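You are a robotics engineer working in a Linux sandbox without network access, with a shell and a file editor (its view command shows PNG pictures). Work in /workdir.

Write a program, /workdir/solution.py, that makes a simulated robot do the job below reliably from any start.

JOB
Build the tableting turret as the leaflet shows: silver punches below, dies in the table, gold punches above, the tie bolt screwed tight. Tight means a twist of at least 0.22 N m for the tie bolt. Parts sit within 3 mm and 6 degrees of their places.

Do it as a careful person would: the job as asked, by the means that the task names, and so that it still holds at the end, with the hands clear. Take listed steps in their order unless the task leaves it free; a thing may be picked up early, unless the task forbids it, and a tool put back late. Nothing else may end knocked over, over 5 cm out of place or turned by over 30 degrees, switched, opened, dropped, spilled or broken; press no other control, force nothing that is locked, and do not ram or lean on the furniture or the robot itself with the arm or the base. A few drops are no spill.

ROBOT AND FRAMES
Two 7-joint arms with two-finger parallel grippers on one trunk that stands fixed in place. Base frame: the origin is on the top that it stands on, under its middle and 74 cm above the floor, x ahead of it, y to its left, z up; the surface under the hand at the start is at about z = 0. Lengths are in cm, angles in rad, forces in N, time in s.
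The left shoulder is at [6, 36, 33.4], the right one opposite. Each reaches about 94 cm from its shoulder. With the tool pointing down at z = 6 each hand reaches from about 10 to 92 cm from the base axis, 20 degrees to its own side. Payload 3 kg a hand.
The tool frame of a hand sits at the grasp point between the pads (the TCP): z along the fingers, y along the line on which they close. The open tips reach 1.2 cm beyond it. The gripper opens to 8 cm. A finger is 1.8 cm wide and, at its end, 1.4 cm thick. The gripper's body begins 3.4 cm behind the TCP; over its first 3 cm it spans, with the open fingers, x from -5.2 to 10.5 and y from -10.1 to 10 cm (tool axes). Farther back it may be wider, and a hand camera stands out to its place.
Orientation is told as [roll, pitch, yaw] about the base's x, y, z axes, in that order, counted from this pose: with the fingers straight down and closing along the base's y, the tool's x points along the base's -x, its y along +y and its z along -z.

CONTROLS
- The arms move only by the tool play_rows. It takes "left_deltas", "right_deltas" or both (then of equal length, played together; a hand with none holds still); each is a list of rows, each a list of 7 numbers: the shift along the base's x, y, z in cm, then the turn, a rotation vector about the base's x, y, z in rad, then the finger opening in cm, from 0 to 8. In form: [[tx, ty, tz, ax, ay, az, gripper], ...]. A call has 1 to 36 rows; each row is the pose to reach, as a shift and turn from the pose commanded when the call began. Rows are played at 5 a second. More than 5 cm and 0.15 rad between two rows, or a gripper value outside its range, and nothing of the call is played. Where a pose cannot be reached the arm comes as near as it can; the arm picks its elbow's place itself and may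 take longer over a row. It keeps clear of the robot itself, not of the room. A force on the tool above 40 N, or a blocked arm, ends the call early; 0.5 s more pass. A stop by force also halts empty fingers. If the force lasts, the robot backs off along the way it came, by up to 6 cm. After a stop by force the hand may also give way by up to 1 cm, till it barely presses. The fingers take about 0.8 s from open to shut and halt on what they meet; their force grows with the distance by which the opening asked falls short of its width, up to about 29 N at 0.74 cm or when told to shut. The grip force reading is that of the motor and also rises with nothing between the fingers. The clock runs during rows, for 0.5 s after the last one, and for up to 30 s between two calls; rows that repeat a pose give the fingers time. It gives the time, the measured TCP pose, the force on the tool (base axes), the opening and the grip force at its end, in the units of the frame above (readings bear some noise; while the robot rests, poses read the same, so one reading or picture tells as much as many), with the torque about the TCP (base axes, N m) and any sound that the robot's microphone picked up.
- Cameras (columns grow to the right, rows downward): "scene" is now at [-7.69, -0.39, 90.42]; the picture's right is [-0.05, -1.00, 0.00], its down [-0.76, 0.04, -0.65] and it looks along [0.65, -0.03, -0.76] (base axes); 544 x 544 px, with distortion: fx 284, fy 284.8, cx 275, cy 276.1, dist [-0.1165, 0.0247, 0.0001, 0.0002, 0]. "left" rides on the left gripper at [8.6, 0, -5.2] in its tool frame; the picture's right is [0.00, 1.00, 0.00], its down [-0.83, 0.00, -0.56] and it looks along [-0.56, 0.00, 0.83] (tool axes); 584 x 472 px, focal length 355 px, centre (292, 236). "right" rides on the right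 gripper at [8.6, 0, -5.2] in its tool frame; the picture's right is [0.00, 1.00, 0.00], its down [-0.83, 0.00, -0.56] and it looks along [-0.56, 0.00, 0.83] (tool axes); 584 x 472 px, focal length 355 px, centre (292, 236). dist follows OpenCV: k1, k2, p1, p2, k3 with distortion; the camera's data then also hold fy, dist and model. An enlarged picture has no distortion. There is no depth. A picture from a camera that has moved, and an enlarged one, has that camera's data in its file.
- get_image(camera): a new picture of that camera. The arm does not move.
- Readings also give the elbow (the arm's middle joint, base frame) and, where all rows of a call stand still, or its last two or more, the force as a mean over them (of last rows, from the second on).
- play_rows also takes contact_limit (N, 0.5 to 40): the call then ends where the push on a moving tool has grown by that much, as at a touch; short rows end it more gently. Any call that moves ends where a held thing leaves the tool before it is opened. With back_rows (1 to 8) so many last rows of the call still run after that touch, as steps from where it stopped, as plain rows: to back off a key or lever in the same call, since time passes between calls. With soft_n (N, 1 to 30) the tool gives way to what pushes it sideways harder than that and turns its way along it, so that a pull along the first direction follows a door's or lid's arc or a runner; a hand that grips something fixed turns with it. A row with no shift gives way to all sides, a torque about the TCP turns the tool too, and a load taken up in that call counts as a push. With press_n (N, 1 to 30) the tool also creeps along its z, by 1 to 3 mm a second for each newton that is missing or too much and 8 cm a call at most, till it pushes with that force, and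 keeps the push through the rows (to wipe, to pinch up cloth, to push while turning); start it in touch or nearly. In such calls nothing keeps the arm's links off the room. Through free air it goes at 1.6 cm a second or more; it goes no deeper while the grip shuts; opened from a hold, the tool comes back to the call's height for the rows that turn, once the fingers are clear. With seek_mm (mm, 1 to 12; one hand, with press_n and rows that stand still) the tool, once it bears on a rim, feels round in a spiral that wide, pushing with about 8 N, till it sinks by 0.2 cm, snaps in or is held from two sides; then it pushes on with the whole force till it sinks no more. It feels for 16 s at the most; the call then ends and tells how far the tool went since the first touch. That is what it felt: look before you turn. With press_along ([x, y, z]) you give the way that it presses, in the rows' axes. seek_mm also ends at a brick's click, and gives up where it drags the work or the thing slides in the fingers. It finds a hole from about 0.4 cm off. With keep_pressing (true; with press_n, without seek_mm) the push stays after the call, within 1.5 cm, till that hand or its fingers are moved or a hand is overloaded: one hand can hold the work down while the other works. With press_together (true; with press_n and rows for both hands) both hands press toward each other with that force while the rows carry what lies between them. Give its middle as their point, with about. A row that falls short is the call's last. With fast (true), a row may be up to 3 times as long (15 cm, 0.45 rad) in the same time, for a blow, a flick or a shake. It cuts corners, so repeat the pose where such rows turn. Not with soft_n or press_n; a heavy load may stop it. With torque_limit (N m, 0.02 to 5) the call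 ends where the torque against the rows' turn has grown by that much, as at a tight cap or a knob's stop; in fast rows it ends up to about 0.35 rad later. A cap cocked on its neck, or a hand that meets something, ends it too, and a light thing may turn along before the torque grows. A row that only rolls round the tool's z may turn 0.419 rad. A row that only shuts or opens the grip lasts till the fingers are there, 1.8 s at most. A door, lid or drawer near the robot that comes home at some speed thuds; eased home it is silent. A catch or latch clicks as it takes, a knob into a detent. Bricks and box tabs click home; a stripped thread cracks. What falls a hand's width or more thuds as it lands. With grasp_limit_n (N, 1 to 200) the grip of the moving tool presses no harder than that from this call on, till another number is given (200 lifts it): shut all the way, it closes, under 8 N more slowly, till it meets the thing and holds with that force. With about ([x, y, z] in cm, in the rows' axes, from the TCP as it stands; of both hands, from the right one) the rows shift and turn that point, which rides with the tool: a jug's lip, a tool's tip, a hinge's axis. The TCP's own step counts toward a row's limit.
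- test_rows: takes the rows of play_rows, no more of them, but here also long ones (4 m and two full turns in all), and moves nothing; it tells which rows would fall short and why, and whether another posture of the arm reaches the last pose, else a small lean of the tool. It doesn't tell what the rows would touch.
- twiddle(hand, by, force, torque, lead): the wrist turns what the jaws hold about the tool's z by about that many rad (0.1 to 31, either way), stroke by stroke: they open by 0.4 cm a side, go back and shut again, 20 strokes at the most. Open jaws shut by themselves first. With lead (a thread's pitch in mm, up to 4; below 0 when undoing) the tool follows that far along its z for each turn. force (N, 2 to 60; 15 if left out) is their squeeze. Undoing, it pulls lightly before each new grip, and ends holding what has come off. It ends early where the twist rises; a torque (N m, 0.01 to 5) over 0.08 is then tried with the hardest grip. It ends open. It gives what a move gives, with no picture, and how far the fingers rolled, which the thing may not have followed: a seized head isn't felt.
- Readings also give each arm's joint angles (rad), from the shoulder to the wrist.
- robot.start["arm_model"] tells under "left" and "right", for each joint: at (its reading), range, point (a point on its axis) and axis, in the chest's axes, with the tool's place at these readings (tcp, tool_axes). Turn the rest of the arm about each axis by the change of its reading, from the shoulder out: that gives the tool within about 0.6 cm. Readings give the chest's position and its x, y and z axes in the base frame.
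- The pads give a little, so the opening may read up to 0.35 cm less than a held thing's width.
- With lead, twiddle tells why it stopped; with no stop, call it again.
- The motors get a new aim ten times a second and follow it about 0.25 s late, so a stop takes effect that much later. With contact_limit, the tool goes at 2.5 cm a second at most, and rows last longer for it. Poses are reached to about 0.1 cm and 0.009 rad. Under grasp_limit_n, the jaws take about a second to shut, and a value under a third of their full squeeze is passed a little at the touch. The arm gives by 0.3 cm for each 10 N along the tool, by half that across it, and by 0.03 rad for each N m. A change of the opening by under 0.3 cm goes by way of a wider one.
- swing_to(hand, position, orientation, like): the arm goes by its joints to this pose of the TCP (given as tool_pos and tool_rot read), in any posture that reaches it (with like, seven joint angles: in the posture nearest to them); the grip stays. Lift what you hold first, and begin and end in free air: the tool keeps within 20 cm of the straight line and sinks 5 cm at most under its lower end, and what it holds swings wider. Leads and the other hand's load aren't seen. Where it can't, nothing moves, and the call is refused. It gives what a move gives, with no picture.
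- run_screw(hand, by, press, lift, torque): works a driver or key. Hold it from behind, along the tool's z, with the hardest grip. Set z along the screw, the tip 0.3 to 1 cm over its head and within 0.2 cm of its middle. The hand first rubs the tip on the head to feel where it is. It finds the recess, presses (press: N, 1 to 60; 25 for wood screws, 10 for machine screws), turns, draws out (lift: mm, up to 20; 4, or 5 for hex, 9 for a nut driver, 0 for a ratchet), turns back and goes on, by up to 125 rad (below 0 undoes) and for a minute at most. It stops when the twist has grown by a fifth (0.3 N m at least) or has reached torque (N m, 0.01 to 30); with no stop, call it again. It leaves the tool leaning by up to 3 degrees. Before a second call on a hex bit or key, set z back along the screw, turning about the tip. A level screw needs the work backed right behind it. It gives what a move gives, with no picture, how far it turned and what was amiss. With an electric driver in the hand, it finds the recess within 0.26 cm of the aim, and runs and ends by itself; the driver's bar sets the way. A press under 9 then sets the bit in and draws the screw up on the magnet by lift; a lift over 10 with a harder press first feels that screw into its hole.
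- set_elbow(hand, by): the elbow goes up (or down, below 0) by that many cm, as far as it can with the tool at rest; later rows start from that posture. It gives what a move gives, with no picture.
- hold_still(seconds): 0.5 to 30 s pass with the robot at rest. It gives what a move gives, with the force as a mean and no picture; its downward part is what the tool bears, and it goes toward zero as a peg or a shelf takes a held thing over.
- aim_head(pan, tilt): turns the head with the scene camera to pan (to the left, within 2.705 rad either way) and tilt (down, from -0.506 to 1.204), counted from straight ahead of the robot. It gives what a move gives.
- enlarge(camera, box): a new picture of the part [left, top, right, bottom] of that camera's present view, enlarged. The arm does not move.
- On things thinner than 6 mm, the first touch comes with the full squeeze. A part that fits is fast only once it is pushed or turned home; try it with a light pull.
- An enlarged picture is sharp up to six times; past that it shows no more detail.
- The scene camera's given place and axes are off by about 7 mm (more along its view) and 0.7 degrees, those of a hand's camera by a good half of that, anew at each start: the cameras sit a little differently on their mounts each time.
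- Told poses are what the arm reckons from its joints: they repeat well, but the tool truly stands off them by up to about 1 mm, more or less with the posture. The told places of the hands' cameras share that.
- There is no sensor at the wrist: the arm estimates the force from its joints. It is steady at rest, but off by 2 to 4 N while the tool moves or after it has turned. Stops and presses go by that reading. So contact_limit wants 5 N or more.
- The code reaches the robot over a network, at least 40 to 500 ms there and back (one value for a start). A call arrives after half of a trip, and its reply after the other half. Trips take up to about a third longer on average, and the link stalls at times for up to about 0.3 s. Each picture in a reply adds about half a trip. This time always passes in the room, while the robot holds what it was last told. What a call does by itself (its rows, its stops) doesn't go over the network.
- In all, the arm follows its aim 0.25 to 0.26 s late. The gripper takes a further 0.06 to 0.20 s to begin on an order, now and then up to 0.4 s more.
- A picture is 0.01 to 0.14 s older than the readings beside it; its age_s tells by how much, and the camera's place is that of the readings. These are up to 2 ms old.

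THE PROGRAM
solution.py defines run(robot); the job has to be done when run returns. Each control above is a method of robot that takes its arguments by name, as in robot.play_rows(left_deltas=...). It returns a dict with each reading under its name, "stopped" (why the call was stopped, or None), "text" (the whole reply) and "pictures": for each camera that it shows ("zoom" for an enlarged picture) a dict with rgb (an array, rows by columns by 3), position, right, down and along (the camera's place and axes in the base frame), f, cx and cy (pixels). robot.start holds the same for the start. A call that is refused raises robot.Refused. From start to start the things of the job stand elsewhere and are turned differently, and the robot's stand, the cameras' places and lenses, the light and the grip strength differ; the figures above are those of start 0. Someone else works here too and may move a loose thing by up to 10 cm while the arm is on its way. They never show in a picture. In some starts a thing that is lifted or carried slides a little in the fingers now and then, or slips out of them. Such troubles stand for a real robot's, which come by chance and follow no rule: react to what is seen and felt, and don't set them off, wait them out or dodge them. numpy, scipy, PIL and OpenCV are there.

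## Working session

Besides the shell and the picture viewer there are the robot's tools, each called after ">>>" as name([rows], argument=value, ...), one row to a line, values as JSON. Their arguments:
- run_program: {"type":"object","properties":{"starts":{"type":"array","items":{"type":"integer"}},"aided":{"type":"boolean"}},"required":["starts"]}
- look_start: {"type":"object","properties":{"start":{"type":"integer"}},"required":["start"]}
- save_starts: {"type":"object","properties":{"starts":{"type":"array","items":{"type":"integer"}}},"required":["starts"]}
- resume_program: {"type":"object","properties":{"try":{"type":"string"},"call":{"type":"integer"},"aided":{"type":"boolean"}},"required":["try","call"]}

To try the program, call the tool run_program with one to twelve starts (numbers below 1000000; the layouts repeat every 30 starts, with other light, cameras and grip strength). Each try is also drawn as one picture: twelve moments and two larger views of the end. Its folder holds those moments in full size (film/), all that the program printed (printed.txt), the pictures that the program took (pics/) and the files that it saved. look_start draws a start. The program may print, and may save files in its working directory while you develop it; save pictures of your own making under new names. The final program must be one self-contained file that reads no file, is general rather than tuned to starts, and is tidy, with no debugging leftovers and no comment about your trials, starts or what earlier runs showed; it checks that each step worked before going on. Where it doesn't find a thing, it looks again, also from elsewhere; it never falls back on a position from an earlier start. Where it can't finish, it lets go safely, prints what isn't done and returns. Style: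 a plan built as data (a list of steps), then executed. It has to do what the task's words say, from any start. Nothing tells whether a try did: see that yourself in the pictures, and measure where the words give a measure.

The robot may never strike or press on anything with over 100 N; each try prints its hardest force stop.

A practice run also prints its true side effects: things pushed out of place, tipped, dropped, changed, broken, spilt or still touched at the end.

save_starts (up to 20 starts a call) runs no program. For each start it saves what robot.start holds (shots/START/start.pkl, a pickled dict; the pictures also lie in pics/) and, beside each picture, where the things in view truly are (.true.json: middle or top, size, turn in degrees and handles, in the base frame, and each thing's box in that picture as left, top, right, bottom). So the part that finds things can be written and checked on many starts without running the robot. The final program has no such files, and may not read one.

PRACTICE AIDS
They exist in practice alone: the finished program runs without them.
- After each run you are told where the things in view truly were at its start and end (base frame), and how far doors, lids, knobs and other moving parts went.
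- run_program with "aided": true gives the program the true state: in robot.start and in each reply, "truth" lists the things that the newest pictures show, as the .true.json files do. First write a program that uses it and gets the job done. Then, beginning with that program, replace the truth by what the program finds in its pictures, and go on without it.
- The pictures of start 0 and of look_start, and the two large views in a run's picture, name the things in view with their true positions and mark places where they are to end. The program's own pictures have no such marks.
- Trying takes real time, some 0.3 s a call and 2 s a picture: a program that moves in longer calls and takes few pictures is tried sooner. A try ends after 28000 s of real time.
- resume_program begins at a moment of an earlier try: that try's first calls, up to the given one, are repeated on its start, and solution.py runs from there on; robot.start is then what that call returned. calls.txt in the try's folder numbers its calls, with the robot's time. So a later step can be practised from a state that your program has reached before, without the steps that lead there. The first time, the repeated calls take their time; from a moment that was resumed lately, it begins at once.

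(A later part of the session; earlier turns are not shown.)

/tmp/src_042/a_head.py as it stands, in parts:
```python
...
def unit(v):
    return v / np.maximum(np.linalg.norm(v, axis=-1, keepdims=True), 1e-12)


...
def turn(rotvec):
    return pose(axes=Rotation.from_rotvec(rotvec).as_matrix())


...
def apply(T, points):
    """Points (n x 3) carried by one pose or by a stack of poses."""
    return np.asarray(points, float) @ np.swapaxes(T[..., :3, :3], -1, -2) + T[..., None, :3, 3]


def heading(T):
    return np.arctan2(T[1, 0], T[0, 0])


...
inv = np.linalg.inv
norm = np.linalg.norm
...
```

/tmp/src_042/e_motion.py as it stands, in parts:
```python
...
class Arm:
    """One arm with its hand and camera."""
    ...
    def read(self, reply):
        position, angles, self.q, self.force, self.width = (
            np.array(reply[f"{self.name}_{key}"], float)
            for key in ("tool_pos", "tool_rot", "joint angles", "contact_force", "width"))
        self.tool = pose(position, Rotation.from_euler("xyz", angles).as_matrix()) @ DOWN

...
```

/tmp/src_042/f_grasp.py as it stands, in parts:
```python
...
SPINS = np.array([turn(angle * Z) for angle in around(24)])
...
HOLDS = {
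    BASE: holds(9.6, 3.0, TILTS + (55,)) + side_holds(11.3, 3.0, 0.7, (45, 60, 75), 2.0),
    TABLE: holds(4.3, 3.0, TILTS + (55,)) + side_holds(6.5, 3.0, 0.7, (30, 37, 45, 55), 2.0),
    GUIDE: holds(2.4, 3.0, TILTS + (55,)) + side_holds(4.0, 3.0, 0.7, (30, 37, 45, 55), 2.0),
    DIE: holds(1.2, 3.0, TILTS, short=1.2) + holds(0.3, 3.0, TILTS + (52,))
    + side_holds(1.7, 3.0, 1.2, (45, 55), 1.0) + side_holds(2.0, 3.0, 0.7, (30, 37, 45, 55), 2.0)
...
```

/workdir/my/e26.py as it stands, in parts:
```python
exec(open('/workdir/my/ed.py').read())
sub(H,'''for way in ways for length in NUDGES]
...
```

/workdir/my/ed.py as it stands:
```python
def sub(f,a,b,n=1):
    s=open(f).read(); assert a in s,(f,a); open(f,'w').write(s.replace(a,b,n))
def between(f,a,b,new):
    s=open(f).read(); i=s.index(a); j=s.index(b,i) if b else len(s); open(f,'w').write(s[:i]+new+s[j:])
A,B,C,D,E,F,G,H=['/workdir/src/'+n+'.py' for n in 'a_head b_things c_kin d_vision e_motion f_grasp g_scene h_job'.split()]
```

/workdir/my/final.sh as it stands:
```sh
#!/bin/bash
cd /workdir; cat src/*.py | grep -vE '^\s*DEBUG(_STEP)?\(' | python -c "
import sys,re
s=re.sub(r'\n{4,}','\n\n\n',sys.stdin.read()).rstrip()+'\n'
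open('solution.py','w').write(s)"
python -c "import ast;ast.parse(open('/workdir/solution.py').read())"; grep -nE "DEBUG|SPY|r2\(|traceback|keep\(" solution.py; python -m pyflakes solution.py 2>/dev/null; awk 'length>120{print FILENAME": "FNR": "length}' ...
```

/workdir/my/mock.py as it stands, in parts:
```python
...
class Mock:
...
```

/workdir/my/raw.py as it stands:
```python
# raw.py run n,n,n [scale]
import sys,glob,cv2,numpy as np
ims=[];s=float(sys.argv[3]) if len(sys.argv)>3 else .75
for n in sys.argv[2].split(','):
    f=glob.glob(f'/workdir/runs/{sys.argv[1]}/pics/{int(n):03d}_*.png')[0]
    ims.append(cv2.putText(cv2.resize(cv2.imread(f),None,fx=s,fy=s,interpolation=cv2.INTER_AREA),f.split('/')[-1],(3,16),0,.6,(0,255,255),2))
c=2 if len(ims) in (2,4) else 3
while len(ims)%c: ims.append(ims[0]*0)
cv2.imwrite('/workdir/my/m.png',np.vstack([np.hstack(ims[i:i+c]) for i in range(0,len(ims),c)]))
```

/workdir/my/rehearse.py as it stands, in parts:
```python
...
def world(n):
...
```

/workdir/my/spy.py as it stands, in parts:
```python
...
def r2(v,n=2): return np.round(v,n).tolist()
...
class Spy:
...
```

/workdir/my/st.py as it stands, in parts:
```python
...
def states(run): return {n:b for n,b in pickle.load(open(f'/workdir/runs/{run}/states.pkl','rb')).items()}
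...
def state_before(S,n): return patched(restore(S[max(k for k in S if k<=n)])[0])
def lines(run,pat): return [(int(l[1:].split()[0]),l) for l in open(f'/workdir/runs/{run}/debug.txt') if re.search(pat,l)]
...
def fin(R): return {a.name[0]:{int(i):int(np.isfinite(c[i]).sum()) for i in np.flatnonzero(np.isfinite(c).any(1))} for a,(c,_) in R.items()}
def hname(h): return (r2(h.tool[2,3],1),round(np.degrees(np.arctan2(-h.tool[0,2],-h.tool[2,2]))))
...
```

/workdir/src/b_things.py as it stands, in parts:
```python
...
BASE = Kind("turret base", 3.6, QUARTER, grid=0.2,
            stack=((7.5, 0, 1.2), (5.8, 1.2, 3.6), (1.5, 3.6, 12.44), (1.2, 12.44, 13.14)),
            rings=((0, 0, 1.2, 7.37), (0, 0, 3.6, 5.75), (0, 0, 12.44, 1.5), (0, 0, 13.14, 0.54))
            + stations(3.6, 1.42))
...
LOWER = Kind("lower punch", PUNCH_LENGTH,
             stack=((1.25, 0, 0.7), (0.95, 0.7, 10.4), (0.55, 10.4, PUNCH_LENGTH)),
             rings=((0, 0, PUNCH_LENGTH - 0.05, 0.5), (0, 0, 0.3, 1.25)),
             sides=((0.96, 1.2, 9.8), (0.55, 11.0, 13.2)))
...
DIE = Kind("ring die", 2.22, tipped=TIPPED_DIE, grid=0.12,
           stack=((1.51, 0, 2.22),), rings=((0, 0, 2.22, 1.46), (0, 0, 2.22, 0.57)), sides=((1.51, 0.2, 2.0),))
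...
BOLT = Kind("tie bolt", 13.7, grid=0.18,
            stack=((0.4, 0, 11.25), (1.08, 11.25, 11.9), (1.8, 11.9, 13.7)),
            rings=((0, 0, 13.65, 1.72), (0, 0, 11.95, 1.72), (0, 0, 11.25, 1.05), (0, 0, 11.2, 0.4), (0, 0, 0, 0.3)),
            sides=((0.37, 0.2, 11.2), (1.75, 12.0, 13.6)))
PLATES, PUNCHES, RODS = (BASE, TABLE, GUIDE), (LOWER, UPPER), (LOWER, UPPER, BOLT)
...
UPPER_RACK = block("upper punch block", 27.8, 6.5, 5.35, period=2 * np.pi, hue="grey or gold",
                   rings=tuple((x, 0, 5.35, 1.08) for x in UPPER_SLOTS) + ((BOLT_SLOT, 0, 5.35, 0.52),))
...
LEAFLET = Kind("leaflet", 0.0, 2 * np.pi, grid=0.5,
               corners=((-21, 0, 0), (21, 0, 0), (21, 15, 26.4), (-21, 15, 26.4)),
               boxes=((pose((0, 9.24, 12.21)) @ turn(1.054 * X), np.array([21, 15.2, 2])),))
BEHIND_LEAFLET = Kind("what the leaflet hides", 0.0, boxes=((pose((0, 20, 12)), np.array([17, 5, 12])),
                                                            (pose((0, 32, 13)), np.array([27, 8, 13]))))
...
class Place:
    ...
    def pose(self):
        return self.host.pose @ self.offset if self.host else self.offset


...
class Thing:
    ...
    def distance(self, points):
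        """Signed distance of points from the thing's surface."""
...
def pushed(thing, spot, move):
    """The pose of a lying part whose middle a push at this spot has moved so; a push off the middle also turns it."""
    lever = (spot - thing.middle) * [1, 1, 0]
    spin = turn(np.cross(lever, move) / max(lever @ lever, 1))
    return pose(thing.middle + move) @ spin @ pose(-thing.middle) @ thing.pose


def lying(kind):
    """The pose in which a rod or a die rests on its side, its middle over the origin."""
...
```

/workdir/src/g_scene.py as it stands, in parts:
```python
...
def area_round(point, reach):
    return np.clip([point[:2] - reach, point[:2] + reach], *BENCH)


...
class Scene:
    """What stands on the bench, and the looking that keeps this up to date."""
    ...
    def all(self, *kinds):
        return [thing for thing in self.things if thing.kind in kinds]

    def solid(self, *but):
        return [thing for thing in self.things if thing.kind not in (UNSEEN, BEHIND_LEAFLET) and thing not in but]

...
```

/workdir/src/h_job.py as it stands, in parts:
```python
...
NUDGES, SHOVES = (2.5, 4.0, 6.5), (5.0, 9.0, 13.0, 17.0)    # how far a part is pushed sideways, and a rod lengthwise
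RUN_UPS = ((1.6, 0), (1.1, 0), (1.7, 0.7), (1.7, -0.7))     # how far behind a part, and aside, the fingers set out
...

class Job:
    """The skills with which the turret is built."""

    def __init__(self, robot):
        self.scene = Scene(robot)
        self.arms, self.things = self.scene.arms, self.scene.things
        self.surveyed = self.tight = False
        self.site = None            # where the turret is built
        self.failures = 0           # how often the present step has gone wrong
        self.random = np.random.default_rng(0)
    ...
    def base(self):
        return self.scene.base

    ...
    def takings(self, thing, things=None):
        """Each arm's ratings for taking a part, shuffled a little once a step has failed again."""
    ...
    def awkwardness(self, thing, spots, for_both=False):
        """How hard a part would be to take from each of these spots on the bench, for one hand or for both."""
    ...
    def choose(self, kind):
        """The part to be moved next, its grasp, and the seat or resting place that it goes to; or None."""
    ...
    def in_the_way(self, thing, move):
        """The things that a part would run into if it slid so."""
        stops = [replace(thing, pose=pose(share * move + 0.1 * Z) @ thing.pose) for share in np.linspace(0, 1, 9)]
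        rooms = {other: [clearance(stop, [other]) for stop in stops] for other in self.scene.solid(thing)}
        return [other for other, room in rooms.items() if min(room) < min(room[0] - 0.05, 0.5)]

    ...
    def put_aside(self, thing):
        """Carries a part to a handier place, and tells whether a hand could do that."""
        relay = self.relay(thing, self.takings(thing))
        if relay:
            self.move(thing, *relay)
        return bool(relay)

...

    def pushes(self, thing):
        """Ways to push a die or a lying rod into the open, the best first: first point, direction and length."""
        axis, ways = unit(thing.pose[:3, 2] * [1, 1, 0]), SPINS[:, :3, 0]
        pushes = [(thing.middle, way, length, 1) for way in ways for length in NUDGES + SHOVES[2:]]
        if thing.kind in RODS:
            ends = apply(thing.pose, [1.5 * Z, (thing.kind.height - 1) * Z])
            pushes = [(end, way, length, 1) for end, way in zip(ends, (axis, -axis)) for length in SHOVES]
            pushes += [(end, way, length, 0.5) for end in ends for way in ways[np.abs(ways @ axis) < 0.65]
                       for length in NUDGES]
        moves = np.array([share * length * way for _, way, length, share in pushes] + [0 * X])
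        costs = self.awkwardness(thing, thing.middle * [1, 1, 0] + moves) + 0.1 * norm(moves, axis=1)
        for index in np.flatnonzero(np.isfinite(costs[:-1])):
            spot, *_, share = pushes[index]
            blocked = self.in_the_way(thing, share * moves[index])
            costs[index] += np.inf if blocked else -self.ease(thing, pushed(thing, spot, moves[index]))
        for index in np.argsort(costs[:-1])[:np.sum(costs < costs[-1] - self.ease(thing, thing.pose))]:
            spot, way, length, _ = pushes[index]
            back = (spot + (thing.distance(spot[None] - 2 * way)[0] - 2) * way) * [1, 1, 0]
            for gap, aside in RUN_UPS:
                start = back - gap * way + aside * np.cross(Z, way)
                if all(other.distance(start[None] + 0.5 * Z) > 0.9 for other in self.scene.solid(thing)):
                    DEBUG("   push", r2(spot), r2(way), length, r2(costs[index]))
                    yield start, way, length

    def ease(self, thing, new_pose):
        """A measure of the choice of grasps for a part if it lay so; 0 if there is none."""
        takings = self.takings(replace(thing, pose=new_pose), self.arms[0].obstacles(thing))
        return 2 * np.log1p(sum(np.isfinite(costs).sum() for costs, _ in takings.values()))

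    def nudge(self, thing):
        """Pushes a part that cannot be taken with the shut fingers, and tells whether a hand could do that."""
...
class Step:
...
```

View /workdir/runs/045_start124/film.png

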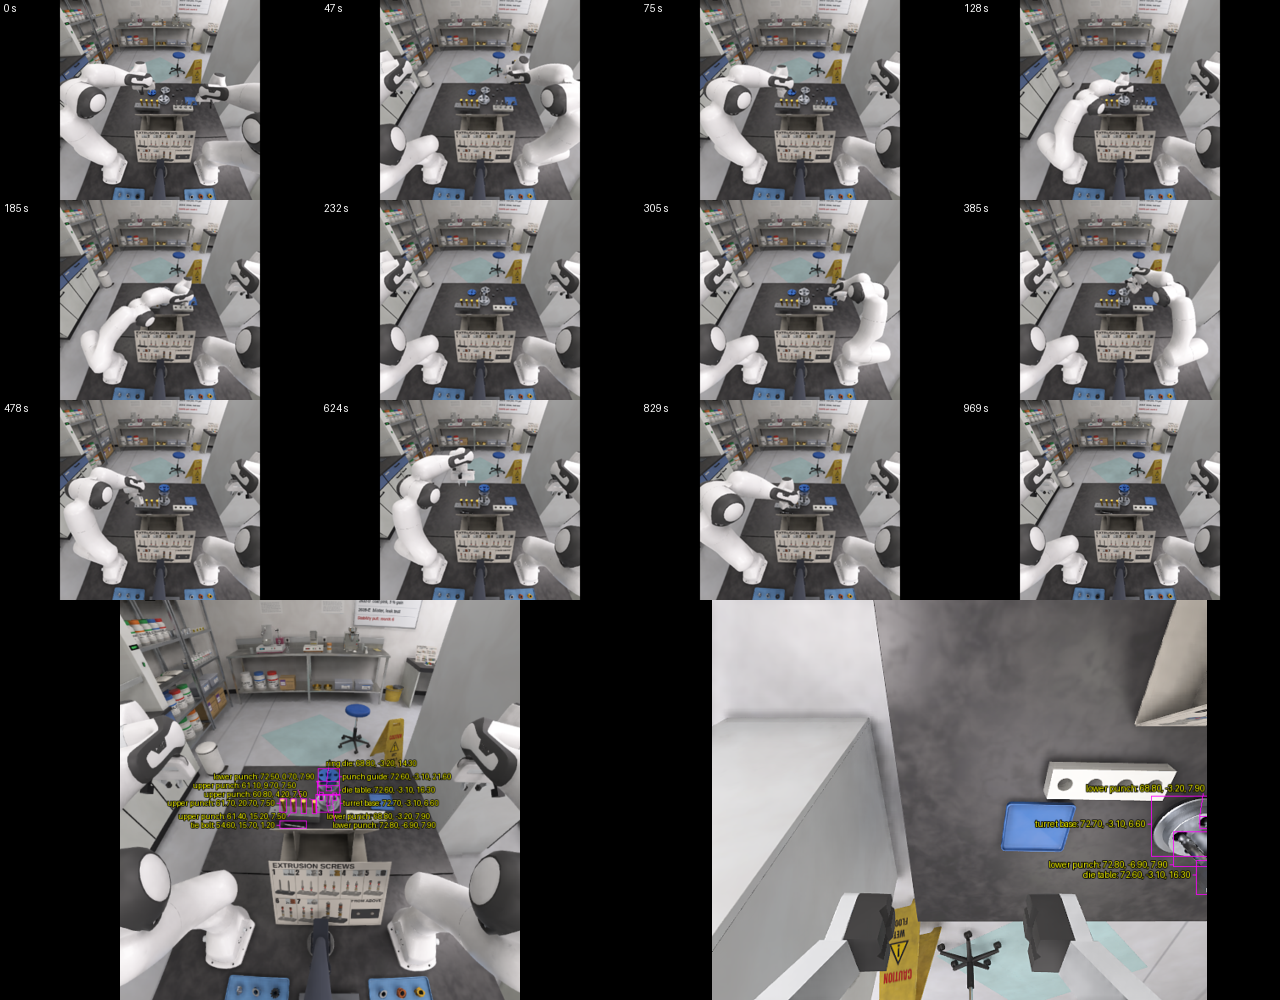

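View /workdir/runs/045_start132/film.png

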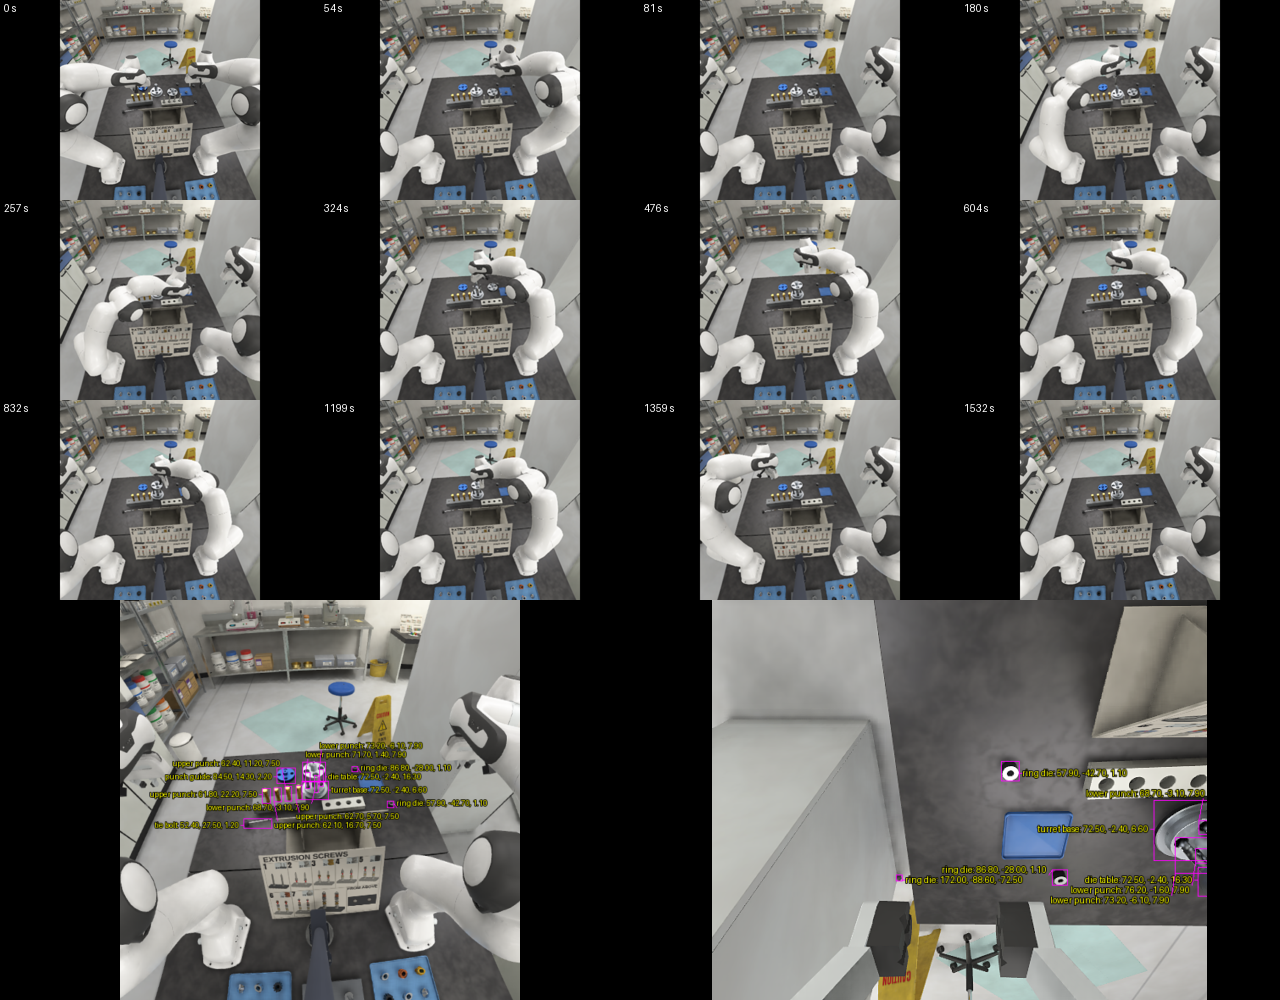

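```bash
cd /workdir && sed -n 260,440p src/g_scene.py
```

```text
    def confirm_grip(self, arm, picture, host):
        """Tells whether a part that hovers over its host is held as it was taken, and corrects the hold if not."""
        thing, others = arm.held, self.solid(arm.held)
        if abs(arm.grip[2, 1]) > 0.9:           # held by its faces, a die cannot swing
            return True
        twin = fit_in_hand(thing, arm.tool, [picture], others)
        gain = twin.support - fit(replace(thing), [picture], others, 0.12, 0.04 * FREE)
        DEBUG("   held", SPY.true(thing), "grip", r2(deviation(twin, thing.pose)), r2(twin.support), r2(gain), "w", arm.width)
        if deviation(twin, thing.pose) < SLID or twin.support < SURE or gain < 0.08:
            twin = thing
        if host and thing.kind in RODS and (twin is not thing or lean(DOWN @ arm.grip) > 0.7):
            twin = self.witness(arm, picture, host) or twin
        unmoved = deviation(twin, thing.pose) < SLID
        thing.pose, arm.grip = twin.pose, inv(twin.pose) @ arm.tool
        if not unmoved:
            arm.hold = replace(arm.hold, tool=arm.grip)
        return unmoved

    def witness(self, arm, picture, host):
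        """A twin of the held rod as the other hand's camera shows it over its host, or None."""
        with suppress(Trouble):
            view = self.side_view(arm)
            seen = fit_nearby(host, [view], self.solid(), 0.45)
            if seen.support > LIKELY:
                view.told_pose = pose(host.middle - seen.middle) @ view.told_pose
            twin = fit_in_hand(arm.held, arm.tool, [picture, view], self.solid(arm.held))
            DEBUG("   witness", r2(seen.support), r2(host.middle - seen.middle), "across", r2(unit(view.eye - twin.middle) @ arm.tool[:3, 1]), "sup", r2(twin.support), r2(support(view, twin, self.solid(arm.held))), "foot", r2((twin.pose - arm.held.pose)[:3, 3]), "lean", r2(np.degrees(lean(twin.pose)), 1), SPY.true(twin))
            if support(view, twin, self.solid(arm.held))[0] > 0.45:
                return twin
        return None

    def rests(self, part, pictures):
        """Whether the pictures show a part all the way down in its hole."""
        others = self.solid(part)
        twin = fit_in_hole(part, pictures, others)
        DEBUG("   rest", part.kind.name, r2(twin.support), "moved", r2(twin.middle - part.middle), SPY.true(part))
        return twin.support > 0.6 and deviation(twin, part.pose) < 0.3 and not is_mere_hole(twin, pictures, others)

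    def confirm_rest(self, part, pictures):
        """Checks that a part rests in its hole, and looks closer if the pictures leave doubt."""
        place = part.place
        if not self.rests(part, pictures):
            self.find(part)
            if not part.host or deviation(part, place.pose) > SEATED:
                raise Trouble(f"the {part.kind.name} does not rest at its place")

    # -- finding again

    def find(self, *things):
        """Finds these things and all that are lost, looking where they should be and then ever farther off."""
        self.lost += things
        while self.lost:
            thing, finds = self.lost[0], []
            sure = min(SURE + 0.08 * thing.losses, 0.92)
            for views, lead in self.leads(thing):
                if all(norm(lead.middle - spot) > 2.5 for spot, _ in finds):
                    with suppress(Trouble):
                        finds.append((lead.middle, self.examine(thing, lead)))
                if any(found.support > max(sure - 0.02 * views, LIKELY) for _, found in finds):
                    break
            best = max((found for _, found in finds), key=lambda found: found.support, default=None)
            if not best or best.support < LIKELY:       # it may have knocked a loose rod away and taken its place
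                loose = [rod for rod in self.all(*RODS) if not rod.host]
                raise Trouble(f"the {thing.kind.name} could not be found", *loose)
            self.adopt(thing, best)
            thing.losses += 1
            self.lost = [other for other in self.lost if other is not thing]
            DEBUG("   found", thing.kind.name, r2(thing.middle), "lean", r2(np.degrees(lean(thing.pose))), bool(thing.host), SPY.true(thing))

    def leads(self, thing):
        """Things that may be the lost one, each with the number of views from above that it took."""
        yield 0, thing
        last = thing.middle * [1, 1, 0]
        ways = {hole: norm(hole.pose[:2, 3] - last[:2]) for hole in self.holes(thing.kind)}
        if min(ways.values(), default=np.inf) < 8:
            yield 0, Thing(thing.kind, min(ways, key=ways.get).pose)
        spots = sorted(spots_in(self.zone + [[12, 16], [0, -16]], 25), key=lambda spot: norm(spot - last))
        pictures = []
        for spot in [last, last] + spots:
            with suppress(Trouble):
                pictures.append(self.look(spot, 45, pictures))
                for guess in distinct(self.guesses(thing, pictures[-1], spot, 26))[:2]:
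                    if guess.support > 0.5:
                        yield len(pictures), guess

    def bystanders(self, thing):
        """The things that are known to be where they were, even if this one has moved."""
        return self.solid(*self.lost, *(self.group(thing) if thing.kind.period else []))

    def guesses(self, thing, picture, point, reach):
        """What looks like the thing, resting level on the bench or on another thing near this point."""
        kind, others = thing.kind, self.bystanders(thing)
        near, rests = area_round(point, reach), [pose()] if kind.period else [pose(), lying(kind)]
        places = [(rest, near) for rest in rests]
        if kind in (TABLE, GUIDE):
            places.append((pose(SEATS[kind].height * Z), near))
        if kind in PUNCHES:
            places.append((pose(PROPPED * Z) @ lying(kind), near))
        for other in self.all(TRAY, *PLATES, *STOCK) if kind in (DIE, LOWER) else []:
            if norm((other.middle - point)[:2]) < reach + other.kind.radius:
                level = TRAY_FLOOR if other.kind is TRAY else other.pose[2, 3] + other.kind.face
                places += [(pose(level * Z) @ rest, area_round(other.middle, other.kind.radius + 2))
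                           for rest in (rests if kind is DIE else [pose()])]
        return [guess for rest, area in places for guess in search(kind, rest, picture, area, others, 4)
                if not self.behind_leaflet(guess) and (guess.streaky or self.can_rest(guess, others))]

    def behind_leaflet(self, part):
        x, y, _ = apply(inv(self.all(LEAFLET)[0].pose), [part.middle])[0]
        return abs(x) < 24 and y > 2

    def holes(self, kind):
        return self.open_seats(kind) + self.open_slots(kind) if kind in SEATS else []

    def can_rest(self, part, others):
        """Whether a part has room where it is, and something under it; parts can reach into their holes."""
        centres, radii = apply(part.pose, part.kind.balls[:, :3]), part.kind.balls[:, 3]
        if any(reaches_into(part, hole) for hole in self.holes(part.kind)):
            return gaps(centres, radii, [other for other in others if other.kind is part.kind]).min() > -0.7
        room = gaps(centres, radii, others)
        if room.min(initial=0) < -0.7:
            return False
        touching = room < 0.6
        borne = touching & (gaps(centres - 0.3 * Z, radii, others) < room - 0.2)
        footing = ((centres[touching] - part.middle) @ SPINS[:, :3, 0].T).max(0, initial=-np.inf).min()
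        return part.kind.period > 0 or (borne.any() and footing > -2)

    def examine(self, thing, lead):
        """The best account of the thing that close views of a lead give; a plain one counts for more."""
        kind, others = thing.kind, self.bystanders(thing)
        pictures = self.close_ups(lead.middle, 3 if kind in RODS else 2)
        guesses = [self.guesses(thing, picture, lead.middle, 7 + kind.size) for picture in pictures]
        level = [guess for guess in sum(guesses, []) if not (guess.streaky and guess.middle[2] > PROPPED)]
        fits = distinct([fit_nearby(guess, pictures, others, 0.45) for guess in distinct(level)[:5] + [lead]])
        parts = [Thing(kind, hole.pose, hole) for hole in self.holes(kind)]
        parts = [part for part in parts if norm(part.middle - lead.middle) < 10]
        stuck = [Thing(kind, pose((part.place.depth - 0.3) * Z) @ part.pose) for part in parts if kind is LOWER]
        fits += parts + stuck + [fit_in_hole(part, pictures, others) for part in parts]
        options = [(0.12 if twin.host else 0.1 if twin.streaky else 0.05, twin) for twin in fits if twin.support]
        options += [(0, fit_toppled(part, pictures, others)) for part in stuck]
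        for k, own in enumerate(guesses if kind in SEATS else []):
            seeds = distinct([guess for guess in own if guess.streaky])[:3]
            seeds += [twin for twin in fits if not (k and kind in RODS and (twin.upright or twin.streaky))]
            options += [(0, fit_freely(seed, pictures[k:] + pictures[:k], others)) for seed in seeds]
        for twin in distinct(fits) if kind is DIE else []:
            options += [(0, replace(die, support=die.support - 0.05))
                        for die in tumbled(kind, twin.middle + 0.4 * Z, (4, 4, 2.5), pictures, others, 4)]
        if kind in (TABLE, GUIDE) and all(twin.support < SURE for _, twin in options):
            options += [(0, plate) for rise in np.arange(-1, 9, 1.5)
                        for plate in tumbled(kind, lead.middle + rise * Z, (7, 7, 0.9), pictures, others, 2)]
        for _, twin in options:
            twin.support -= 0.025 * max(norm((twin.middle - lead.middle)[:2]) - 6, 0)
            if not twin.host and sorted(visible_edges(picture, twin, others)[2] for picture in pictures)[-2] < 0.3:
                twin.support *= 0.8
            if not self.can_rest(twin, others):         # a falling punch may have pushed other things aside
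                twin.support *= 0.88 * (twin.streaky and abs(twin.pose[2, 2]) < 0.4 and twin.middle[2] > 0.8)
        options = [(bonus + twin.support, twin) for bonus, twin in options
                   if twin.support > 0 and not self.behind_leaflet(twin) and not is_mere_hole(twin, pictures, others)]
        DEBUG("   examined", r2(lead.middle, 1), [(r2(t.middle, 1), round(np.degrees(lean(t.pose))), r2(s)) for s, t in sorted(options, key=lambda o: -o[0])[:3]])
        return max(options, key=lambda option: option[0], default=(0, replace(lead, support=0)))[1]

    def adopt(self, thing, found):
        """Takes over where a thing was found; a plate that is still on the turret shows where that has gone."""
        kind, T = thing.kind, found.pose
        if kind.period:
            spin = heading(thing.pose) - heading(T)
            T = T @ turn((spin - wrap(spin, kind.period)) * Z)
            level = pose(T[:3, 3] * [1, 1, 0] + thing.pose[2, 3] * Z) @ turn(heading(T) * Z)
            if kind not in SEATS or (thing.host and deviation(found, level) < SEATED):
                return self.shift(thing, level)
        thing.pose, thing.place = T, None
        for hole in self.holes(kind):
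            if deviation(thing, hole.pose) < SEATED:
                thing.pose, thing.place = hole.pose, hole
```

```bash
cd /workdir && for r in 023_start4 029_start34 030_start64 040_start34; do echo $r; grep -E "take tie|nudge|STEP fit the tie" runs/$r/debug.txt | cut -c1-140; done; cat > my/t4.py <<'E'
exec(open('/workdir/my/st.py').read())
import time
for run in ('029_start34','030_start64'):
    n=lines(run,'STEP fit the tie')
    if not n: continue
    j=state_before(states(run),n[0][0])
    for t in j.things:
        if t.kind in (LEAFLET,BEHIND_LEAFLET,UPPER_RACK,BASE,BOLT): print(t.kind.name, r2(t.middle,1), r2(np.degrees(heading(t.pose))))
    b=j.scene.all(BOLT)[0]
    print(r2(apply(b.pose,[0*Z,13.7*Z])))
    print(fin(j.takings(b)))
print([(i,hname(h)) for i,h in enumerate(HOLDS[BOLT])])
E
export OMP_NUM_THREADS=1 OPENBLAS_NUM_THREADS=1; python my/t4.py; python my/raw.py 045_start124 47,271,280,287 0.9
```

```text
023_start4
029_start34
030_start64
[270 604s cpu253] STEP fit the tie bolt 
[270 604s cpu255] take tie bolt [52.4, 15.6, 1.2] left cost 4.82 w 3.5 tilt 45
[304 700s cpu265] STEP fit the tie bolt 
[304 700s cpu267] take tie bolt [75.3, 17.7, 1.2] left cost 2.55 w 0.8 tilt 75
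040_start34
[271 624s cpu190] STEP fit the tie bolt 
[271 624s cpu192] take tie bolt [52.3, 15.5, 1.1] left cost 4.94 w 3.5 tilt 45
upper punch block [61.4, 15.1, 2.7] 87.01
leaflet [50.4, -1.0, 0.0] 90.31
what the leaflet hides [50.8, -0.9, 0.0] 90.5
turret base [69.7, -7.2, 6.6] -1.35
tie bolt [52.4, 15.6, 1.2] 98.41
[[53.41, 8.83, 0.4], [51.42, 22.29, 2.0]]
{'l': {28: 1, 29: 1}, 'r': {}}
[(0, (12.9, 0)), (1, (13.1, 15)), (2, (13.2, 30)), (3, (13.2, 45)), (4, (13.1, -15)), (5, (13.2, -30)), (6, (12.8, 45)), (7, (12.8, -45)), (8, (12.8, 60)), (9, (12.8, 75)), (10, (12.8, 90)), (11, (12.8, 105)), (12, (12.8, 120)), (13, (12.8, -60)), (14, (12.8, -75)), (15, (12.8, -90)), (16, (12.8, -105)), (17, (12.8, -120)), (18, (9.6, 75)), (19, (9.6, 90)), (20, (9.6, 105)), (21, (9.6, 120)), (22, (9.6, -75)), (23, (9.6, -90)), (24, (9.6, -105)), (25, (9.6, -120)), (26, (13.3, 30)), (27, (13.3, 45)), (28, (13.3, 60)), (29, (13.3, -45)), (30, (1.5, 60)), (31, (1.5, 75)), (32, (1.5, 90)), (33, (1.5, 105)), (34, (1.5, 120)), (35, (1.5, -60)), (36, (1.5, -75)), (37, (1.5, -90)), (38, (1.5, -105)), (39, (1.5, -120)), (40, (3.0, 60)), (41, (3.0, 75)), (42, (3.0, 90)), (43, (3.0, 105)), (44, (3.0, 120)), (45, (3.0, -60)), (46, (3.0, -75)), (47, (3.0, -90)), (48, (3.0, -105)), (49, (3.0, -120)), (50, (4.5, 60)), (51, (4.5, 75)), (52, (4.5, 90)), (53, (4.5, 105)), (54, (4.5, 120)), (55, (4.5, -60)), (56, (4.5, -75)), (57, (4.5, -90)), (58, (4.5, -105)), (59, (4.5, -120)), (60, (7.0, 60)), (61, (7.0, 75)), (62, (7.0, 90)), (63, (7.0, 105)), (64, (7.0, 120)), (65, (7.0, -60)), (66, (7.0, -75)), (67, (7.0, -90)), (68, (7.0, -105)), (69, (7.0, -120))]
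```

View /workdir/my/m.png

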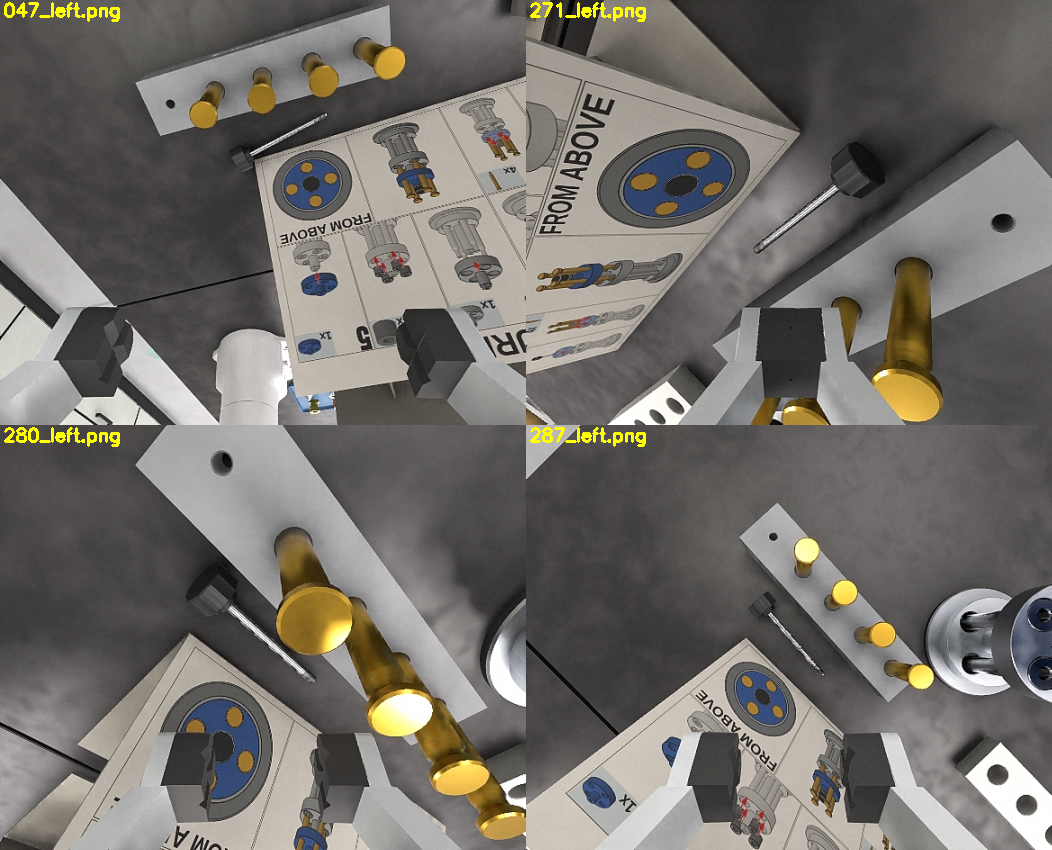

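```bash
cd /workdir && cp -r src /tmp/src_045 && cat my/margins.py; cat my/dev.py | head -40; cat my/build.sh; cat > my/e4.py <<'E'
exec(open('/workdir/my/ed.py').read())
between(H,'    def pushes(self, thing):','    def ease(','''    def pushes(self, thing):
        """Ways to push a die or a lying rod into the open, the best first: first point, direction and length."""
        pushes = [(*touch, length) for *touch, lengths in touches(thing) for length in lengths]
        moves = np.array([share * length * way for _, way, share, length in pushes] + [0 * X])
        costs = self.awkwardness(thing, thing.middle * [1, 1, 0] + moves) + 0.1 * norm(moves, axis=1)
        for index in np.flatnonzero(np.isfinite(costs[:-1])):
            spot, _, share, _ = pushes[index]
            blocked = self.in_the_way(thing, share * moves[index])
            costs[index] += np.inf if blocked else -self.ease(thing, pushed(thing, spot, moves[index]))
        for index in np.argsort(costs[:-1])[:np.sum(costs < costs[-1] - self.ease(thing, thing.pose))]:
            spot, way, _, length = pushes[index]
            for gap, aside in RUN_UPS:
                start = spot - gap * way + aside * np.cross(Z, way)
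                if all(other.distance(start[None] + 0.5 * Z) > 0.9 for other in self.scene.solid(thing)):
                    DEBUG("   push", r2(spot), r2(way), length, r2(costs[index]))
                    yield start, way, length

''')
sub(H,'''class Job:
''','''def touches(thing):
    """Where a die or a lying rod can be pushed: point, direction, its middle's share of the way, and lengths."""
    def rear(point, way):
        return (point + (thing.distance(point[None] - 2 * way)[0] - 2) * way) * [1, 1, 0]

    ways = SPINS[:, :3, 0]
    if thing.kind not in RODS:
        return [(rear(thing.middle, way), way, 1, NUDGES + SHOVES[2:]) for way in ways]
    axis, ends = unit(thing.pose[:3, 2] * [1, 1, 0]), apply(thing.pose, [1.5 * Z, (thing.kind.height - 1) * Z])
    found = [(rear(end, way), way, 1, SHOVES) for end, way in zip(ends, (axis, -axis))]
    found += [(rear(end, way), way, 0.5, NUDGES) for end in ends for way in ways[np.abs(ways @ axis) < 0.65]]
    if thing.kind is BOLT:                      # just above the shank, the fingers can draw it along by its knob
        collar = apply(thing.pose, [BOLT.stack[0][2] * Z])[0] + 0.5 * Z
        found += [(collar, turn(angle * Z)[:3, :3] @ axis, 1, SHOVES) for angle in (0, 0.25, -0.25)]
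    return found


class Job:
''')
E
python my/e4.py; cat > my/t4.py <<'E'
exec(open('/workdir/my/st.py').read())
import time
S=states('030_start64')
LAST=[]
def DEBUG(*a):
    if 'push' in a[0]: LAST[:]=a[1:4]
    if 'nudge' in a[0]: print(*a,end=' ')
for seed in map(int,sys.argv[1:]):
    rg=np.random.default_rng(seed)
    j=state_before(S,270)
    b=j.scene.all(BOLT)[0]
    leaf=j.scene.all(LEAFLET)[0]; d=rg.uniform([-.3,.4,0],[.8,1.2,0]); leaf.pose=pose(d)@leaf.pose
    if seed%2: b.pose=pose((54.6,15.7,0))@turn(np.radians(86)*Z)@lying(BOLT)
    Arm.fingers=Arm.travel=Arm.line=lambda *a,**k:True
    print(seed,r2(d),end=' '); t=time.time()
    for k in range(6):
        c=j.choose(BOLT)
        if c: print('TAKE',c[1].arm.name,r2(c[1].cost),hname(c[1].hold),r2(c[2].pose[:3,3]),end=' '); break
        P0=b.pose.copy()
        def find(s,t):
            t.pose=P0; spot,way,length=np.array(LAST[0]),np.array(LAST[1]),LAST[2]
            share=1 if abs(way@P0[:3,2])>.9 else .5
            t.pose=pushed(t,spot,share*(length-rg.uniform(.2,.9))*way)
        Scene.find=find
        j.move=lambda *a:print('ASIDE',end=' ')
        if j.put_aside(b): break
        if not j.nudge(b): print('STUCK',end=' '); break
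    print(round(time.time()-t),flush=True)
E
export OMP_NUM_THREADS=1 OPENBLAS_NUM_THREADS=1; python my/t4.py 0 2 4 > /tmp/a.txt & python my/t4.py 1 3 5 > /tmp/b.txt; wait; cat /tmp/a.txt /tmp/b.txt
```

```text
import sys; args=sys.argv[1:]; sys.argv=['x']; exec(open('/workdir/my/rehearse.py').read())
DEBUG=lambda *a:print("      ",*a)
for n in map(int,args):
    j=Job(Spy(Mock(n))); s=j.scene; s.things+=world(n); b=s.base.pose[0,3]; s.zone=area_round(np.array([76 if b>50 else 25,0]),np.array([36,60]))
    t0=time.time(); site=next(j.sites()); t0=time.time()-t0; move=site-j.base.pose[:3,3]; j.base.pose=pose(move)@j.base.pose
    things=list(j.things); out=[]
    for kind in SEATS:
        things=[t for t in things if t not in j.loose(kind)]; row=[]
        for seat in j.seats(kind):
            C=[rate_leaving(a,HOLDS[kind],seat,things)[0] for a in j.arms]
            row.append((min(c.min() for c in C),sum(np.isfinite(c).sum() for c in C))); things.append(Thing(kind,seat.pose))
        out.append(f"{kind.name[:5]} {max(r[0] for r in row):.1f}/{min(r[1] for r in row)}")
    print(n,r2(site[:2],1),r2(move[:2],1),*out,round(t0),sep='  ',flush=True)


def run(robot,real=run):
    R=Spy(robot)
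    try:
        if 'RESUME' in globals():
            global PLAN
            R.n=RESUME[0]; job,what=restore(base64.b64decode(RESUME[1])); PLAN=PLAN[:[s.what for s in PLAN].index(what)+RESUME[2]]
            DEBUG("calibrated",0,[(a.lens.error * [1, 1, 1, 100, 100, 100, 100]).round(2).tolist() for a in job.arms])
            Job.__init__=lambda s,r:s.__dict__.update(job.__dict__)
        real(R)
    except SystemExit as e: print('EXIT',e)
    finally: R.save()
#!/bin/bash
cd /workdir; cat src/*.py "$@" > solution.py; python -c "import ast;ast.parse(open('solution.py').read())"
0 [0.4, 0.62, 0.0]    drag nudge [52.01, 18.3, 2.21] [-0.15, 0.99, 0.0] 17.0 0.11 TAKE left 1.47 (12.8, -75) [69.74, -7.23, 13.0] 14
2 [-0.01, 0.64, 0.0]    drag nudge [52.01, 18.3, 2.21] [-0.15, 0.99, 0.0] 17.0 0.11 TAKE left 1.47 (12.8, -75) [69.74, -7.23, 13.0] 15
4 [0.74, 0.81, 0.0]    drag nudge [52.01, 18.3, 2.21] [-0.15, 0.99, 0.0] 17.0 0.15 TAKE left 1.47 (12.8, -75) [69.74, -7.23, 13.0] 12
1 [0.26, 1.16, 0.0]    drag nudge [55.19, 18.49, 2.21] [-0.18, 0.98, 0.0] 17.0 0.82 TAKE left 1.68 (12.8, -60) [69.74, -7.23, 13.0] 9
3 [-0.21, 0.59, 0.0]    drag nudge [55.19, 18.49, 2.21] [-0.18, 0.98, 0.0] 17.0 0.27 TAKE left 1.69 (12.8, -60) [69.74, -7.23, 13.0] 10
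5 [0.59, 1.05, 0.0]    drag nudge [55.19, 18.49, 2.21] [-0.18, 0.98, 0.0] 17.0 0.7 TAKE left 1.69 (12.8, -60) [69.74, -7.23, 13.0] 7
```

```bash
cd /workdir && cat > my/e4.py <<'E'
exec(open('/workdir/my/ed.py').read())
sub(B,'''    spin = turn(np.cross(lever, move) / max(lever @ lever, 1))
''','''    spin = turn(np.cross(unit(lever), unit(lever + move)))
''')
E
python my/e4.py
cat > my/short.py <<'E'


def trial(job):
    job.site = job.base.pose[:3, 3]
    bolt, = job.scene.all(BOLT)
    print("before", bolt.middle, job.ease(bolt, bolt.pose))
    print(job.nudge(bolt))
    print("after", bolt.middle, job.ease(bolt, bolt.pose))


PLAN = PLAN[:2] + [Step("trial", trial)]
TRIES = 1
E
my/build.sh my/spy.py my/short.py my/dev.py
cat > my/tall.py <<'E'
import sys; args=sys.argv[1:]; sys.argv=['x']; exec(open('/workdir/my/rehearse.py').read())
LAST=[]
def DEBUG(*a):
    if 'push' in a[0]: LAST[:]=a[1:4]
    if 'nudge' in a[0]: print(*a[1:],end=' ')
Arm.fingers=Arm.travel=Arm.line=lambda *a,**k:True
for n in map(int,args):
    j=Job(Spy(Mock(n))); s=j.scene; s.things+=world(n); b=s.base.pose[0,3]; s.zone=area_round(np.array([76 if b>50 else 25,0]),np.array([36,60]))
    j.site=j.base.pose[:3,3].clip(None,73)
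    s.things[:]=[t for t in s.things if t.kind is not LOWER]
    leaf=s.all(LEAFLET)[0]; L0=leaf.pose.copy()
    for part in s.all(BOLT,DIE):
        side=np.sign(apply(inv(L0),[part.middle])[0,0])
        leaf.pose=L0; e0=j.ease(part,part.pose)
        leaf.pose=L0@pose((0.8*side,-0.7,0)); e1=j.ease(part,part.pose)
        if min(e0,e1)<5:
            print(n,part.kind.name,r2(part.middle,1),'leaf',r2(L0[:2,3],1),r2(e0),r2(e1),end=' ')
            P00=part.pose.copy()
            for k in range(3):
                P0=part.pose.copy()
                def find(s,t):
                    t.pose=P0; spot,way,length=np.array(LAST[0]),np.array(LAST[1]),LAST[2]
                    share=1 if abs(way@P0[:3,2])>.9 or t.kind is DIE else .5
                    t.pose=pushed(t,spot,share*(length-.5)*way)
                Scene.find=find
                if not j.nudge(part): print('STUCK',end=' '); break
                e=j.ease(part,part.pose); print('->',r2(e),end=' ')
                if e: break
            part.pose=P00
            print(flush=True)
print('done')
E
export OMP_NUM_THREADS=1 OPENBLAS_NUM_THREADS=1; (nohup python my/tall.py $(seq 0 14) > /tmp/a.txt 2>&1 &) ; (nohup python my/tall.py $(seq 15 29) > /tmp/b.txt 2>&1 &)
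```

```text
(no output)
```

>>> run_program(starts=[124], aided=true)

```text
start 124: the program ran to its end; ended at 158 s after 54 calls; force stops 0; side effects: none; picture: runs/046_start124/film.png
truly, at the start (base frame, cm): turret base middle [74.5, -3.0, 6.6], turned 90.0 degrees; die table middle [89.9, -5.3, 3.9], turned 88.0 degrees; punch guide middle [86.2, 12.1, 2.2], turned -3.0 degrees; lower punch middle [60.7, -32.6, 7.5], turned 89.0 degrees; ring die middle [93.2, -27.1, 1.1], turned -177.0 degrees; upper punch middle [60.8, 4.2, 7.5], turned 87.0 degrees; lower punch middle [60.8, -27.1, 7.5], turned 89.0 degrees; ring die middle [81.3, -15.0, 1.1], turned 111.0 degrees; upper punch middle [61.1, 9.7, 7.5], turned 87.0 degrees; lower punch middle [61.0, -21.6, 7.5], turned 89.0 degrees; ring die middle [92.4, -21.4, 1.1], turned 175.0 degrees; upper punch middle [61.4, 15.2, 7.5], turned 87.0 degrees; lower punch middle [61.1, -16.2, 7.5], turned 89.0 degrees; ring die middle [69.8, -38.7, 1.5], turned -58.0 degrees; upper punch middle [61.7, 20.7, 7.5], turned 87.0 degrees; tie bolt middle [52.4, 15.6, 1.2], turned 32.0 degrees
truly, at the end (base frame, cm): turret base middle [74.5, -3.0, 6.6], turned 90.0 degrees; die table middle [89.9, -5.3, 3.9], turned 88.0 degrees; punch guide middle [86.2, 12.1, 2.2], turned -3.0 degrees; lower punch middle [60.7, -32.6, 7.5], turned 89.0 degrees; ring die middle [93.2, -27.1, 1.1], turned -177.0 degrees; upper punch middle [60.8, 4.2, 7.5], turned 87.0 degrees; lower punch middle [60.8, -27.1, 7.5], turned 89.0 degrees; ring die middle [81.3, -15.0, 1.1], turned 111.0 degrees; upper punch middle [61.1, 9.7, 7.5], turned 87.0 degrees; lower punch middle [61.0, -21.6, 7.5], turned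 89.0 degrees; ring die middle [92.4, -21.4, 1.1], turned 175.0 degrees; upper punch middle [61.4, 15.2, 7.5], turned 87.0 degrees; lower punch middle [61.1, -16.2, 7.5], turned 89.0 degrees; ring die middle [69.8, -38.7, 1.5], turned -58.0 degrees; upper punch middle [61.7, 20.7, 7.5], turned 87.0 degrees; tie bolt middle [49.4, 31.6, 1.2], turned 18.0 degrees
before [52.31170331 15.74290727  1.09313326] 1.3862943611198906
True
after [49.36148801 31.72781173  1.16002972] 7.221835825288449
The turret is built.
```

```bash
cd /workdir && my/final.sh; cat /tmp/a.txt /tmp/b.txt; tail -12 runs/046_start124/debug.txt | cut -c1-200
```

```text
  2278  14997 118901 solution.py
3 tie bolt [57.9, 18.3, 1.2] leaf [48.5, -2.8] 2.77 2.77 [59.7, 22.49, 0.0] [-0.87, 0.5, 0.0] 4.0 0.08 -> 3.22 
4 tie bolt [52.5, 15.7, 1.2] leaf [50.6, -0.9] 2.2 0.0 [52.11, 18.46, 2.21] [-0.14, 0.99, 0.0] 17.0 0.11 -> 8.29 
8 tie bolt [54.2, -1.7, 1.2] leaf [48.8, -3.2] 4.16 4.16 [52.7, -5.78, 0.0] [0.87, -0.5, 0.0] 4.0 0.05 -> 7.33 
10 tie bolt [46.0, -29.8, 1.2] leaf [50.3, -3.3] 0.0 0.0 [43.7, -33.33, 0.0] [0.71, -0.71, 0.0] 6.5 0.06 -> 4.61 
18 ring die [88.9, -7.9, 1.1] leaf [49.0, -3.0] 3.58 2.2 [86.69, -5.47, 0.0] [0.5, -0.87, 0.0] 2.5 2.87 -> 2.77 
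26 tie bolt [47.4, 0.9, 1.2] leaf [51.0, 1.0] 0.0 0.0 [49.48, 4.82, 0.0] [-0.71, 0.71, 0.0] 4.0 0.14 -> 3.22 
27 tie bolt [55.7, 8.5, 1.2] leaf [49.0, -3.0] 6.44 2.2 [56.34, -0.03, 0.0] [-0.16, 0.99, 0.0] 17.0 0.1 -> 8.05 
done
[40 84s cpu122] calibrated 105 [[-0.06, 0.34, 0.66, -0.57, -0.04, -0.44, 0.04], [-0.04, -0.05, -0.0, -0.79, 0.03, -0.28, 0.02]]
[40 84s cpu122] STEP trial 
[40 84s cpu130]    push [53.29, 8.99, 0.0] [-0.14, 0.99, 0.0] 17.0 -14.04
[40 84s cpu130]    push [53.29, 8.99, 0.0] [-0.14, 0.99, 0.0] 17.0 -14.04
[40 84s cpu131]    push [53.29, 8.99, 0.0] [-0.14, 0.99, 0.0] 17.0 -14.04
[40 84s cpu131]    push [53.29, 8.99, 0.0] [-0.14, 0.99, 0.0] 17.0 -14.04
[40 84s cpu132]    push [51.69, 20.07, 2.11] [-0.14, 0.99, 0.0] 17.0 -14.04
[40 84s cpu132]    drag nudge [51.92, 18.48, 2.11] [-0.14, 0.99, 0.0] 17.0 0.11
[52 141s cpu146]    examined [50.6, 27.5, 1.1] [([49.4, 31.7, 1.2], 83, 0.85), ([49.4, 31.7, 1.2], 83, 0.85), ([49.4, 31.7, 1.2], 83, 0.85)]
[52 141s cpu146]    found tie bolt [49.36, 31.73, 1.16] lean 82.88 False ('off', [-0.04, 0.13, -0.04], 'tilt', 83)
[52 141s cpu146] STEP free the hands 
[53 155s cpu146] STEP take the hands clear 
```

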